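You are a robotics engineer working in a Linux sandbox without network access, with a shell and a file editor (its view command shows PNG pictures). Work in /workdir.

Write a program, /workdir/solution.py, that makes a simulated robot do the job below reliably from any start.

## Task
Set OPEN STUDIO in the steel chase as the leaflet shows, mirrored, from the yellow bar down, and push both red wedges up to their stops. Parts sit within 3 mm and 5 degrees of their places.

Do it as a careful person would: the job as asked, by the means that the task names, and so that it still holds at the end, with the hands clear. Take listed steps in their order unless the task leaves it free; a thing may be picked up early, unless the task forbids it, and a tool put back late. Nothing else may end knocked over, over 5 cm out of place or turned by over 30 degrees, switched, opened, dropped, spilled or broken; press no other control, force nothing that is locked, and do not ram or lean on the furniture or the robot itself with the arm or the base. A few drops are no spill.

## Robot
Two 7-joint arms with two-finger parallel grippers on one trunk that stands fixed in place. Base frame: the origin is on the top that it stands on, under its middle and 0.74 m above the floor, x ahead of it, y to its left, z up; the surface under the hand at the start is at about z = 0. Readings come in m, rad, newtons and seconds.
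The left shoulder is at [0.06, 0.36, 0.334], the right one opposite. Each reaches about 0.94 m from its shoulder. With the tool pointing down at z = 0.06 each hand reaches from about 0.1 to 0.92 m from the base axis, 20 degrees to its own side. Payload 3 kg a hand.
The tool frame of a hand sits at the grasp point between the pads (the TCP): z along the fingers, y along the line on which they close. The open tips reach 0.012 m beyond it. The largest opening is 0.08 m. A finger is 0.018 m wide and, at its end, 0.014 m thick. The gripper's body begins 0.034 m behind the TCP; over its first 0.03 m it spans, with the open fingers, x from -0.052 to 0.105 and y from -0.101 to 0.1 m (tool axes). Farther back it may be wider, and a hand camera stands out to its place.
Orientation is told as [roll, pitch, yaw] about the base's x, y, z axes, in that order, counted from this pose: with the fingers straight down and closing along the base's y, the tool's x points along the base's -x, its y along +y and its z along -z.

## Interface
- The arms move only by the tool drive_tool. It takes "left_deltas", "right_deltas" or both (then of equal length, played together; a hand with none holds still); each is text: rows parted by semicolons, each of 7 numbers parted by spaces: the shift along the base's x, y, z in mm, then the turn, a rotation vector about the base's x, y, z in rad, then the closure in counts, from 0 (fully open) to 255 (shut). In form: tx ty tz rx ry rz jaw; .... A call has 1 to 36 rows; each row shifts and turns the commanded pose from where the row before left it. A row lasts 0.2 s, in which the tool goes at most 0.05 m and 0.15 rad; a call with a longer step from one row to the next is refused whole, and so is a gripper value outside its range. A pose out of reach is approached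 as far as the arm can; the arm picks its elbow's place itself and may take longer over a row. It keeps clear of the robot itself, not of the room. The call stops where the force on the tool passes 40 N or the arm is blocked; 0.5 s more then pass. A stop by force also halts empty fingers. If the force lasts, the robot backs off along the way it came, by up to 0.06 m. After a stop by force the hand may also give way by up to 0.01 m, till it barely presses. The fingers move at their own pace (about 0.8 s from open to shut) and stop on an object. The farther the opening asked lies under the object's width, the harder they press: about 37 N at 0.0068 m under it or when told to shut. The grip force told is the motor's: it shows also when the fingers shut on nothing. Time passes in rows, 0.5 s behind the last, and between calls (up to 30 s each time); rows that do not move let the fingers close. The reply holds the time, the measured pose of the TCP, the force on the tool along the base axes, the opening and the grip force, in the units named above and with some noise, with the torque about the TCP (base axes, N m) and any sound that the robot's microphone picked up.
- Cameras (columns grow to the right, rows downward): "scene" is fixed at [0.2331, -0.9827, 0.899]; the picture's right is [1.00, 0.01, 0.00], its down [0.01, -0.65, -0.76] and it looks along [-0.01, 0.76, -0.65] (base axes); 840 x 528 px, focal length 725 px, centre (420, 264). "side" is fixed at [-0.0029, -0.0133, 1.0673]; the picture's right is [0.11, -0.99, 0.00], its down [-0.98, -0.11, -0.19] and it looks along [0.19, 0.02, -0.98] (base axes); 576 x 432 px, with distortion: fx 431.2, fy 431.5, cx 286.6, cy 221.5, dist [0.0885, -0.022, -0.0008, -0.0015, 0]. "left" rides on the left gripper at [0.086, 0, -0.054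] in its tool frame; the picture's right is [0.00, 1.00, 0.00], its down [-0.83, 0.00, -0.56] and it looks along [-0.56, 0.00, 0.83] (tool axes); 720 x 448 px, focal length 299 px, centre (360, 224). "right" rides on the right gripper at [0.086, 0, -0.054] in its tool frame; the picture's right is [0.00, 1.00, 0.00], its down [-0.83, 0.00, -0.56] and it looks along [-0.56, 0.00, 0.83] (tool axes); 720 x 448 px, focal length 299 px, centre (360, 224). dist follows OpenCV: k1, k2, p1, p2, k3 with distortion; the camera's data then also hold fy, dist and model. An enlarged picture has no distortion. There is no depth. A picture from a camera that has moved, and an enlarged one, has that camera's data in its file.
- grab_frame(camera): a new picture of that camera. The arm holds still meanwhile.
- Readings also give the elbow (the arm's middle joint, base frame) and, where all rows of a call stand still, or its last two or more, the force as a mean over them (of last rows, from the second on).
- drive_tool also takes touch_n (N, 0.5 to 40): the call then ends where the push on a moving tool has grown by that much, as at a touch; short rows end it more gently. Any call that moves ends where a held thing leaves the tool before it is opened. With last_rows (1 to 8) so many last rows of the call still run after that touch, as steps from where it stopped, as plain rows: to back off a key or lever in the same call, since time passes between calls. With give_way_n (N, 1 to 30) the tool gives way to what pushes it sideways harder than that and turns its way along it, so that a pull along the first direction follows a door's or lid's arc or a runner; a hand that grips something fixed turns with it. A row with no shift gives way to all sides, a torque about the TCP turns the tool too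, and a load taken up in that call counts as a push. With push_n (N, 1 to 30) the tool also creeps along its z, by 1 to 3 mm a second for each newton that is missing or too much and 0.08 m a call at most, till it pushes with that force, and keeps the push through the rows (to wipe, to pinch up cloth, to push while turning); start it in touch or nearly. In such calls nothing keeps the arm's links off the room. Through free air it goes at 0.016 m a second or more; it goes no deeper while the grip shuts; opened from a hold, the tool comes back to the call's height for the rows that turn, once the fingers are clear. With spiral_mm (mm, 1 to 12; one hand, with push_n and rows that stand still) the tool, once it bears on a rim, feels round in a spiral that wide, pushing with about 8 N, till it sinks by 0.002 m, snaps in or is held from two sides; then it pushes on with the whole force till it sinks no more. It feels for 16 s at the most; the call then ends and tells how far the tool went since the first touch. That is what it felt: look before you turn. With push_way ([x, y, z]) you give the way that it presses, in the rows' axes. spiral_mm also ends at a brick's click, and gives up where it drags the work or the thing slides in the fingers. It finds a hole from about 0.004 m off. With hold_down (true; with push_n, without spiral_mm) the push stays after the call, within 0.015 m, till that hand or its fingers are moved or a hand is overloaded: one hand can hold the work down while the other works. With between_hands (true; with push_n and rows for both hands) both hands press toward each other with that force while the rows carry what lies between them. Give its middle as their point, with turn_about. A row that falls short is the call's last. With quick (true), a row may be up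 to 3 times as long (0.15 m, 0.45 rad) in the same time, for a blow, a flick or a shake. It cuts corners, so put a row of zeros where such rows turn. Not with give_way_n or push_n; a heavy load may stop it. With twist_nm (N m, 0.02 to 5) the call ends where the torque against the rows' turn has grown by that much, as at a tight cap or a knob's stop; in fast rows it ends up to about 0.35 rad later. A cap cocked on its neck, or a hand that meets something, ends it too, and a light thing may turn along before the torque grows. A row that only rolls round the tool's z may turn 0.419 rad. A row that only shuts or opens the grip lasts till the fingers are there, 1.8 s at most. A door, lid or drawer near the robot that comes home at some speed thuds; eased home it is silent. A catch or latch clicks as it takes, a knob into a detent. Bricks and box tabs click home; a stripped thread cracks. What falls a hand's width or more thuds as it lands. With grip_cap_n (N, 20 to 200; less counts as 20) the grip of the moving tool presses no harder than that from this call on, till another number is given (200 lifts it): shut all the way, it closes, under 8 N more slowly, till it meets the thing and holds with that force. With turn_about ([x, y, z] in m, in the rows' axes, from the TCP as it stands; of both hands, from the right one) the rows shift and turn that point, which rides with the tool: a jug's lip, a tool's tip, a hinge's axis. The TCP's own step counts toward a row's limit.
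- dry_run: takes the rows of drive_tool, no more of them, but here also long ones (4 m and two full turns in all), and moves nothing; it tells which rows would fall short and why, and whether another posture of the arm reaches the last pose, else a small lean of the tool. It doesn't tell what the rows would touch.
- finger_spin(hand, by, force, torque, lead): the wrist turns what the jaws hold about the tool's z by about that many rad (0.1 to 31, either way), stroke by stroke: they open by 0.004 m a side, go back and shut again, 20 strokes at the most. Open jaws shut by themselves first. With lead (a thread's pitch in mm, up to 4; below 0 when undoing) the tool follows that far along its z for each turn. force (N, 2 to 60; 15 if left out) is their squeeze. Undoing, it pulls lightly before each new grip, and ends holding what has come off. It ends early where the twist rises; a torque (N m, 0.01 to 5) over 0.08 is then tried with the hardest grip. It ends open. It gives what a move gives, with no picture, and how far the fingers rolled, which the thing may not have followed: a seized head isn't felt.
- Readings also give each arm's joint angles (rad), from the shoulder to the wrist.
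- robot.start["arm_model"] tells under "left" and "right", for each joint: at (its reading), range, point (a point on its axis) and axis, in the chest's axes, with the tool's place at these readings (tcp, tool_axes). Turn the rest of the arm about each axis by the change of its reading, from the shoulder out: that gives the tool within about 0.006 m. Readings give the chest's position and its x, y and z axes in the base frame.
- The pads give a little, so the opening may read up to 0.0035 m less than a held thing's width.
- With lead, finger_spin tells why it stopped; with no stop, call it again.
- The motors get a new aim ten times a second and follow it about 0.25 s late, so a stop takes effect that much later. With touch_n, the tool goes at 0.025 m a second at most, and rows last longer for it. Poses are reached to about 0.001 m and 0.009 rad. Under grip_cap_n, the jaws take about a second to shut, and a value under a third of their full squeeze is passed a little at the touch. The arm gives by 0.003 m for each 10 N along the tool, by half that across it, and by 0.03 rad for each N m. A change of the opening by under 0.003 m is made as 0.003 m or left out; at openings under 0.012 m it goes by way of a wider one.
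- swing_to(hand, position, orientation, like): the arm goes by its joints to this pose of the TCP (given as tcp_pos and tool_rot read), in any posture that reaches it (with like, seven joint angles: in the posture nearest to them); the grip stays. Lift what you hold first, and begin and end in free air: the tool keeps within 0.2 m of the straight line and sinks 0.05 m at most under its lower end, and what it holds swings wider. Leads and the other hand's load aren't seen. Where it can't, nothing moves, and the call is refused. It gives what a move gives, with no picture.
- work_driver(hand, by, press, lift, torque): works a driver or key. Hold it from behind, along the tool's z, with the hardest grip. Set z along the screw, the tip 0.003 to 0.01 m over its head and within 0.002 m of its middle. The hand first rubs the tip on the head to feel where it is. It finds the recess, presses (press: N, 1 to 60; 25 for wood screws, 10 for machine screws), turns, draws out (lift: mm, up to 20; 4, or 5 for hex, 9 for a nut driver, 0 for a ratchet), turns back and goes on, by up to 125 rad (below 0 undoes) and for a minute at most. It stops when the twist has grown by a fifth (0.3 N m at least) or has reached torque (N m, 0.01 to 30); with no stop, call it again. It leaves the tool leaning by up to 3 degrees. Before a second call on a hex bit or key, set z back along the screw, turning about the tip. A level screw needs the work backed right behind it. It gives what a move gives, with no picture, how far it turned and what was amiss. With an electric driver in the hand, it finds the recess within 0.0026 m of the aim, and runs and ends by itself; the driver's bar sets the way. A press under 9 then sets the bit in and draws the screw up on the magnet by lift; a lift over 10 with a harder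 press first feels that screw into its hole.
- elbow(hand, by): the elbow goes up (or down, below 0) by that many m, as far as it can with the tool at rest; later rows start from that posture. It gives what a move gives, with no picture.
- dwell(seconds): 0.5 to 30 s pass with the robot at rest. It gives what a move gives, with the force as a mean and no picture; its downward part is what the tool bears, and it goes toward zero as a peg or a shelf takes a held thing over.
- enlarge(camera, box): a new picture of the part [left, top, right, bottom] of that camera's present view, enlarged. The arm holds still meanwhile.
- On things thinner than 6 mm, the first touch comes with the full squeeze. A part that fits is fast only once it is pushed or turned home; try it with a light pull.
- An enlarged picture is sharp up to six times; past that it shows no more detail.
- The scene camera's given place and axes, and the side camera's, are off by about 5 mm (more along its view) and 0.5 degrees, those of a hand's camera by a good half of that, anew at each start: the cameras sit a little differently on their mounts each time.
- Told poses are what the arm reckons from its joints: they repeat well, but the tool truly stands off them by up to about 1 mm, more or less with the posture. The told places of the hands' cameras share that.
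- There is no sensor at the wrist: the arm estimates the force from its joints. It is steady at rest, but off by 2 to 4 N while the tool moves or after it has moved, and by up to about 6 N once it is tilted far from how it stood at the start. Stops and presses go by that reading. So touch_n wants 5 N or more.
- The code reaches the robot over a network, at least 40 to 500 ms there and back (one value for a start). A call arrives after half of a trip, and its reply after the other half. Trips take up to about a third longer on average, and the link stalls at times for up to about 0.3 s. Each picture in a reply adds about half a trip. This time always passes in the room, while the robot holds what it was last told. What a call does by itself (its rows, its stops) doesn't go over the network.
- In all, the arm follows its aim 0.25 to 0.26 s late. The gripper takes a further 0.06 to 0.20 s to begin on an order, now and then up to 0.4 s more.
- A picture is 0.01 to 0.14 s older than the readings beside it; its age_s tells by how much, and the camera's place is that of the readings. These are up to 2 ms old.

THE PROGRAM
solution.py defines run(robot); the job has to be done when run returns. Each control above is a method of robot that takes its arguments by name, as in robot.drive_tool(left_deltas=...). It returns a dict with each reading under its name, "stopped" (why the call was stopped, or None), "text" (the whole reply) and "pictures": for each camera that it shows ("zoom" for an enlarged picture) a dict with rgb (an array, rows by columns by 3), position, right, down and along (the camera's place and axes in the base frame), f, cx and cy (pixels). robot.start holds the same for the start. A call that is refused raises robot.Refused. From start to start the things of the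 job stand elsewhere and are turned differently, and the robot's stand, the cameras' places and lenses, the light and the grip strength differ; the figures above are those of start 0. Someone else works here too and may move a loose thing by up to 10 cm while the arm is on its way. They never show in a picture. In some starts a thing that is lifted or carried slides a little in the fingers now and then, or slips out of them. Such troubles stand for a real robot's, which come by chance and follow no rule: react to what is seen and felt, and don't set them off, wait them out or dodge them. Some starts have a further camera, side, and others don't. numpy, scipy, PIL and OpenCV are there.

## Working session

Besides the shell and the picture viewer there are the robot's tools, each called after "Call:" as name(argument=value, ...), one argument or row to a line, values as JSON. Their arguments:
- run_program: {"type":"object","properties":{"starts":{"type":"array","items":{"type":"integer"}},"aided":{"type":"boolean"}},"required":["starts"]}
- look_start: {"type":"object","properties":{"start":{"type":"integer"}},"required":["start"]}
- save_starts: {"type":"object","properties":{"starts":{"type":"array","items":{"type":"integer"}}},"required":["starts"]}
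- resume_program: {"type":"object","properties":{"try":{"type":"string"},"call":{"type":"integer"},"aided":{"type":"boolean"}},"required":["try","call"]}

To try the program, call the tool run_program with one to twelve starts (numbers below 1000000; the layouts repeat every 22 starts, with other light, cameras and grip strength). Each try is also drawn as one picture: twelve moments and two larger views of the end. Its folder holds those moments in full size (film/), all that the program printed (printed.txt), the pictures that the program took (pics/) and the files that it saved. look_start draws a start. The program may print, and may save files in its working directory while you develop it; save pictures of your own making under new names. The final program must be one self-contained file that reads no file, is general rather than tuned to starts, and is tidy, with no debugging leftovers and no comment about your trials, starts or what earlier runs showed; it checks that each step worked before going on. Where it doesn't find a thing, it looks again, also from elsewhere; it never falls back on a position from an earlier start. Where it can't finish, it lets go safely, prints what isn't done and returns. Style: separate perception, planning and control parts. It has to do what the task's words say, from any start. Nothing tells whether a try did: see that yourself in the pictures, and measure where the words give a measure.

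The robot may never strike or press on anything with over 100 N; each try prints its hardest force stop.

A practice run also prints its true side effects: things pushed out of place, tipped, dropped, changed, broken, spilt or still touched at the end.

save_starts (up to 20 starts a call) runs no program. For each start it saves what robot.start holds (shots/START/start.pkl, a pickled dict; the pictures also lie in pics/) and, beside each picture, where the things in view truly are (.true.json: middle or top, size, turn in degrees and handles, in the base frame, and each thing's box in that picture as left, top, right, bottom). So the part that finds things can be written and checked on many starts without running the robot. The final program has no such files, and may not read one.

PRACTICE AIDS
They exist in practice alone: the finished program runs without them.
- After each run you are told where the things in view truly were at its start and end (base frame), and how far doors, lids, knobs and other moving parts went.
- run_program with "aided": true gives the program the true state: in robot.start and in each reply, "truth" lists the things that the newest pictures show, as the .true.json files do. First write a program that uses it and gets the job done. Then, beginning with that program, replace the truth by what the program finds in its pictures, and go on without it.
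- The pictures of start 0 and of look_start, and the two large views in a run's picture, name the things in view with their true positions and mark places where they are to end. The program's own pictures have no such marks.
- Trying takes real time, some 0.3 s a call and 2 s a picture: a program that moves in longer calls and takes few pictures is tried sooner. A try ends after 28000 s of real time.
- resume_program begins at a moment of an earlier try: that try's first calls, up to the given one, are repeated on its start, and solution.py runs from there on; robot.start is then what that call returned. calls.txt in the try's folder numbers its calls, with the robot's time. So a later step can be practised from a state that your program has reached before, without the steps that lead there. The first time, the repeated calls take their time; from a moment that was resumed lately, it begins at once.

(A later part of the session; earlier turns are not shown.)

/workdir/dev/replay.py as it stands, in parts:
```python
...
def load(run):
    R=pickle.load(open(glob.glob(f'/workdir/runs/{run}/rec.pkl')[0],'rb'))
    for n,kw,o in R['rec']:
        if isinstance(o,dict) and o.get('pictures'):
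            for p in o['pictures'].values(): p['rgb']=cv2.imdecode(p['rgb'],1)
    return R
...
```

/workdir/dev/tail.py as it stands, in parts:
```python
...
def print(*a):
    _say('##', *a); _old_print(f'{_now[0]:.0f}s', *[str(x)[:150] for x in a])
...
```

```bash
cd /workdir && cat > dev/calls.py <<'EOF'
import sys,pickle,glob,numpy as np
R=pickle.load(open(glob.glob(f'/workdir/runs/{sys.argv[1]}/rec.pkl')[0],'rb'))
np.set_printoptions(precision=1,suppress=True,linewidth=200)
def show(i):
    n,kw,o=R['rec'][i]
    if n=='enlarge': print(i,'pic',kw['camera']); return
    side=kw.get('hand') or ('left' if 'left_deltas' in kw else 'right')
    s=f'{i} {n} {side[0]} '
    if n=='drive_tool':
        rows=np.array([[float(x) for x in r.split()] for r in kw[side+'_deltas'].split(';')])
        s+=f"n{len(rows)} d{rows[:,:3].sum(0)} r{np.degrees(rows[:,3:6].sum(0))} j{rows[-1,6]:.0f} {'T' if 'touch_n' in kw else ''}"
    elif n=='swing_to': s+=f"{np.array(kw['position'])*1000} {np.degrees(kw['orientation'])} like {np.round(kw['like'],2).tolist()}"
    if isinstance(o,dict):
        s+=f" -> {np.array(o[side+'_tcp_pos'])*1000} F{np.array(o[side+'_ft_force'])} w{o[side+'_grip_width']*1000:.1f} {'STOP '+o['stopped'][:18] if o.get('stopped') else ''}"
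        if '-j' in sys.argv: s+=' q'+str(np.round(o[side+'_joint angles'],2).tolist())
        if '-t' in sys.argv: s+='\n'+o['text']
    else: s+=' REFUSED '+o[:60]
    print(s)
for a in sys.argv[2:]:
    if a[0]!='-':
        lo,hi=(a.split(':')*2)[:2]
        for i in range(int(lo),int(hi)+1): show(i)
        print()
EOF
python3 dev/calls.py 015_start13 287:292 349:354 ; python3 dev/calls.py 015_start13 -j 402:405 461:464; python3 dev/calls.py 015_start13 416:420 508:513
```

```text
287 drive_tool r n2 d[ -0.4   0.7 -31. ] r[-0.3 -0.2  0.4] j255  -> [265.4  52.9  66.5] F[0.8 0.5 0.5] w49.3 
288 drive_tool r n17 d[  0.3  -0.4 -35.9] r[ 0.2  0.1 -0.4] j255 T -> [266.5  53.2  31.7] F[-0.8  0.9  3.1] w49.3 
289 drive_tool r n4 d[-0.8 -3.5 -1.1] r[ 0.1 -0.1  0. ] j255 T -> [265.8  50.6  31.8] F[-0.1  4.8  5.1] w49.3 
290 drive_tool r n1 d[0. 0. 0.] r[0. 0. 0.] j80  -> [265.5  50.2  31.7] F[-0.8  1.7  0.3] w55.3 
291 drive_tool r n6 d[ 0.   0.  63.9] r[0. 0. 0.] j80  -> [265.7  48.5  92.5] F[-0.5 -0.1 -1.2] w55.3 
292 swing_to r [ 441.  -593.6  330.8] [-0.  -0.1  0. ] like [-0.55, -0.3, 0.0, 2.4, 0.0, 1.04, -0.55] -> [ 440.7 -594.1  331.2] F[-1.1  0.3 -0.3] w55.3 

349 drive_tool r n3 d[ -3.7   0.7 -29.5] r[  0.2 -13.8  -0.8] j255  -> [240.7 102.9  70.8] F[-1.   2.8  0.6] w11.3 
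350 drive_tool r n17 d[ -0.6  -0.3 -35.2] r[-0.2 -0.   0.5] j255 T -> [239.9 103.1  37.9] F[-1.5  1.2  5.5] w11.3 
351 drive_tool r n4 d[ 0.2 -3.2 -2.3] r[0.3 0.4 0.1] j255 T -> [239.4 101.4  36.5] F[-1.5  3.8  6.5] w11.3 
352 drive_tool r n1 d[0. 0. 0.] r[0. 0. 0.] j201  -> [239.  101.3  36.5] F[-0.4  1.   1. ] w17.3 
353 drive_tool r n6 d[ 0.   0.  64.1] r[0. 0. 0.] j201  -> [240.   99.1  97.4] F[-1.3  1.5  1.2] w17.3 
354 swing_to r [ 486.9 -217.7  237.4] [-7.7 -5.3 -2.4] like [0.39, -0.16, -0.03, 2.54, -0.24, 0.75, 0.59] -> [ 486.7 -217.   237.4] F[-1.2  0.9  0. ] w17.3 

402 swing_to r [ 441.  -593.6  330.8] [-0.  -0.1  0. ] like [-0.55, -0.3, 0.0, 2.4, 0.0, 1.04, -0.55] -> [ 440.5 -593.9  330.7] F[0.9 1.1 0.4] w0.0  q[-0.54, -0.3, -0.01, 2.4, -0.0, 1.04, -0.55]
403 swing_to l [565.8 160.7 265.3] [ -0.1  -0.  -42.6] like [0.48, 0.06, -0.11, 2.17, 0.01, 0.91, -0.38] -> [565.8 160.5 265.1] F[ 0.8  3.1 -0.8] w80.0  q[0.26, 0.07, 0.11, 2.17, -0.01, 0.91, -0.36]
404 swing_to l [ 308.3 -313.2   92. ] [  0.   -0.  -85.5] like [1.22, 0.82, -0.01, 1.48, 0.01, 0.85, -0.28] REFUSED it found no way there; nothing moved
405 swing_to l [ 378.2 -241.4  172.4] [-29.4  30.6 -36. ] like [0.58, 0.84, 0.47, 1.37, 0.32, 1.31, 0.35] -> [ 378.1 -241.3  172.6] F[-0.2  2.6 -2.8] w80.0  q[0.59, 0.83, 0.46, 1.38, 0.34, 1.31, 0.34]

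461 drive_tool r n11 d[ -0.1   0.2 -35.8] r[-0.1 -0.1  0.2] j190 T -> [ 345.9 -428.8   16.5] F[ 0.1 -0.2 -0.6] w20.4  q[0.1, 0.32, -0.04, 2.82, 1.33, 0.01, -2.32]
462 drive_tool r n1 d[0. 0. 0.] r[0. 0. 0.] j255  -> [ 346.  -428.9   16.4] F[ 0.   0.  -0.6] w13.6  q[0.1, 0.32, -0.04, 2.82, 1.33, 0.01, -2.32]
463 drive_tool r n5 d[-0.   0.  66.3] r[0. 0. 0.] j255  -> [ 346.5 -429.4   83.7] F[-0.6 -0.4 -0.5] w13.6  q[1.64, 0.63, -1.5, 2.92, 1.34, 0.65, -2.17]
464 drive_tool r n1 d[19.9 21.2 -2.4] r[0.  0.  0.2] j255  -> [ 366.5 -407.7   80.4] F[-0.8 -1.2 -0.6] w13.6  q[1.64, 0.64, -1.44, 2.87, 1.33, 0.65, -2.09]

416 drive_tool l n1 d[0. 0. 0.] r[0. 0. 0.] j190  -> [ 308.5 -312.7   91.7] F[0.9 1.5 0.7] w20.6 
417 drive_tool l n2 d[ -0.    0.8 -30.1] r[ 0.1 -0.2 -0.1] j190  -> [ 308.5 -312.7   62.3] F[-1.3  0.9  0.5] w20.6 
418 drive_tool l n11 d[ -0.    0.8 -35.7] r[ 0.1  0.3 -0.2] j190 T -> [ 308.6 -312.8   37.4] F[0.7 0.5 1.2] w20.5 STOP stopped in row 9 (
419 drive_tool l n4 d[ 0.   0.  54.2] r[0. 0. 0.] j190  -> [ 308.5 -311.2   91.1] F[ 0.4  1.9 -2.3] w20.6 
420 swing_to l [ 378.5 -241.2  172.4] [-29.4  30.6 -36. ] like [0.67, 0.81, 0.34, 1.36, 0.42, 1.34, 0.3] -> [ 379.1 -241.6  172.3] F[-2.2  2.6 -3.9] w20.6 

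508 drive_tool r n1 d[0. 0. 0.] r[0. 0. 0.] j255  -> [233.9  66.1  96.7] F[-0.5  0.4 -1.2] w0.0 
509 drive_tool r n2 d[ 4.1 43.5 -0.8] r[0.  0.1 0. ] j255  -> [237.4 109.8  96. ] F[-0.4  0.5  0.4] w0.0 
510 drive_tool r n2 d[  0.6  -0.2 -30.1] r[0.1 0.1 0. ] j255  -> [237.5 109.6  65.6] F[ 0.  -0.2 -0.5] w0.0 
511 drive_tool r n12 d[  0.5   0.  -34.7] r[0.  0.1 0. ] j255 T -> [238.  109.6  42. ] F[0.1 0.1 1. ] w0.0 STOP stopped in row 8 (
512 drive_tool r n5 d[ 0.   0.  53.9] r[0. 0. 0.] j255  -> [238.7 109.3  95.2] F[-0.5 -0.7  0.2] w0.0 
513 swing_to r [312.7 116.2 172.4] [-29.4  30.6 -36. ] like [0.63, 0.52, 0.34, 1.82, 0.32, 1.39, 1.31] -> [313.2 116.2 172.1] F[-0.4 -0.9 -1.1] w0.0 
```

```bash
cd /workdir && python3 dev/calls.py 015_start2 -j 390:393 478:483 625:632; python3 dev/calls.py 015_start2 -t 558
```

```text
390 drive_tool l n5 d[ 0.  -0.  65.5] r[0. 0. 0.] j255  -> [417.9 648.2  84.9] F[-0.6  0.5 -1.6] w11.5  q[-0.45, 0.29, -0.21, 2.41, 0.06, 0.62, -0.19]
391 swing_to l [466.2 319.7 154.5] [-13.4  15.  100.2] like [0.38, -0.1, -0.2, 2.81, 0.88, 0.18, 1.11] -> [465.8 319.3 154.7] F[ 0.1 -1.1 -2.8] w11.5  q[0.34, -0.1, -0.16, 2.81, 0.88, 0.18, 1.12]
392 swing_to l [244.3 201.7 100.5] [ -0.   10.  179.7] like [1.2, 0.04, -0.15, 2.81, 2.52, -0.25, 1.64] REFUSED it found no way there; nothing moved
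393 swing_to l [411.3 317.9  96.5] [-0.1 10.1 59.8] like [0.28, 0.01, -0.16, 2.81, 0.41, 0.42, 0.78] -> [411.4 318.3  96.5] F[ 0.  -0.7 -1.7] w11.5  q[0.3, 0.01, -0.18, 2.8, 0.41, 0.43, 0.77]

478 drive_tool l n1 d[0. 0. 0.] r[0. 0. 0.] j255  -> [298.1 599.7  20. ] F[-0.6 -2.3  0.1] w49.3  q[-0.79, 0.3, 0.09, 2.76, 0.88, 0.19, 0.51]
479 drive_tool l n5 d[-0.  -0.  64.9] r[0. 0. 0.] j255  -> [297.7 599.4  85.3] F[-1.4 -0.4 -1.7] w49.3  q[-0.69, 0.02, -0.08, 2.86, 0.52, 0.35, 0.82]
480 swing_to l [265.5 222.1 100.9] [ 0.  10.  89.8] like [0.2, 0.08, 0.06, 2.76, -2.56, -0.3, -1.87] REFUSED it found no way there; nothing moved
481 swing_to l [427.2 366.8 158.4] [ 15.5   0.8 -73.6] like [0.1, -0.23, -0.22, 2.95, -0.63, 0.18, -0.81] -> [427.4 366.5 158.6] F[-0.5 -0.8 -1.5] w49.3  q[0.08, -0.23, -0.21, 2.95, -0.61, 0.18, -0.82]
482 swing_to l [265.5 222.1 100.9] [ 0.  10.  89.8] like [0.2, 0.08, 0.06, 2.76, -2.56, -0.3, -1.87] REFUSED it found no way there; nothing moved
483 swing_to l [360.7 319.5  97.2] [ -0.1  10.1 -30.2] like [0.31, -0.09, -0.17, 2.92, -0.17, 0.48, -0.23] -> [360.7 319.   97.1] F[-1.2  0.  -0.6] w49.3  q[0.26, -0.09, -0.13, 2.92, -0.16, 0.48, -0.24]

625 drive_tool r n1 d[0. 0. 0.] r[0. 0. 0.] j255  -> [ 319.  -224.1   34.6] F[-1.5 -1.6  1.5] w35.0  q[-0.95, 0.64, 0.73, 2.75, -2.0, 0.03, -1.05]
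626 drive_tool r n5 d[ -4.6 -11.2  65. ] r[0. 0. 0.] j255  -> [ 314.3 -235.1  100.1] F[-1.8 -1.1 -0.7] w35.0  q[-0.44, 0.22, 0.32, 2.78, -2.06, -0.38, -0.79]
627 swing_to r [229.2 211.4 109. ] [ -0.   -0.  179.8] like [1.03, 0.48, 0.25, 2.04, -0.2, 0.64, -1.72] REFUSED it found no way there; nothing moved
628 swing_to r [427.9 -19.7 148.3] [-12.9  14.3 165.3] like [0.22, 0.16, 0.44, 2.54, -0.77, 0.17, -1.53] REFUSED it found no way there; nothing moved
629 swing_to r [387.2 -19.7 239.3] [-12.9  14.3 165.3] like [0.51, -0.2, 0.31, 2.66, -0.14, 0.35, -1.96] REFUSED it found no way there; nothing moved
630 swing_to r [ 337.4 -235.4  200.1] [-21.9  -7.4 159.3] like [-1.61, 0.23, 1.73, 2.56, -2.84, -0.58, 0.25] -> [ 337.3 -234.8  200.1] F[-0.2 -0.7 -1. ] w35.0  q[-1.6, 0.24, 1.72, 2.56, -2.84, -0.57, 0.26]
631 swing_to r [360.  -19.7 300. ] [-12.9  14.3 165.3] like [0.68, -0.38, 0.19, 2.66, -0.1, 0.55, -1.96] REFUSED it found no way there; nothing moved
632 swing_to r [ 445.5 -280.3   93.6] [0.1 0.4 0.3] like [-0.29, 0.1, 0.47, 2.74, -0.14, 0.32, 0.3] REFUSED it found no way there; nothing moved

558 drive_tool r n5 d[-0.2  0.3 64.8] r[0. 0. 0.] j255  -> [453.1 -77.6 105.2] F[-1.  -0.8 -1. ] w0.0 STOP stopped in row 5 (
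time: 912.6
left_tcp_pos: [0.4414, 0.5932, 0.3308]
left_tool_rot: [-0.002, 0.0, 0.0]
left_ft_force: [-0.4, 0.9, -1.0]
left_wrist_torque: [-0.22, -0.03, -0.03]
left_grip_width: 0.0801
left_gripper_force: 0.0
left_joint angles: [-0.553, -0.298, 0.003, 2.398, 0.003, 1.042, -0.552]
left_elbow: [0.0479, 0.352, 0.6599]
right_tcp_pos: [0.4531, -0.0776, 0.1052]
right_tool_rot: [0.002, 0.002, 0.705]
right_ft_force: [-1.0, -0.8, -1.0]
right_wrist_torque: [0.1, -0.1, -0.04]
right_grip_width: 0.0
right_gripper_force: 13.9
right_joint angles: [0.536, 0.239, 0.082, 2.452, -0.038, 0.456, -0.056]
right_elbow: [0.189, -0.2748, 0.622]
right joints allow a turn about the tool's z of: [2.269, -4.363]
chest position: [0.0001, -0.0001, 0.3338]
chest axes: [[1.0, 0.0, 0.0], [0.0, 1.0, 0.0], [0.0, 0.0, 1.0]]
stopped in row 5 (right hand): the held thing left the tool; the commanded pose is now the measured one
```

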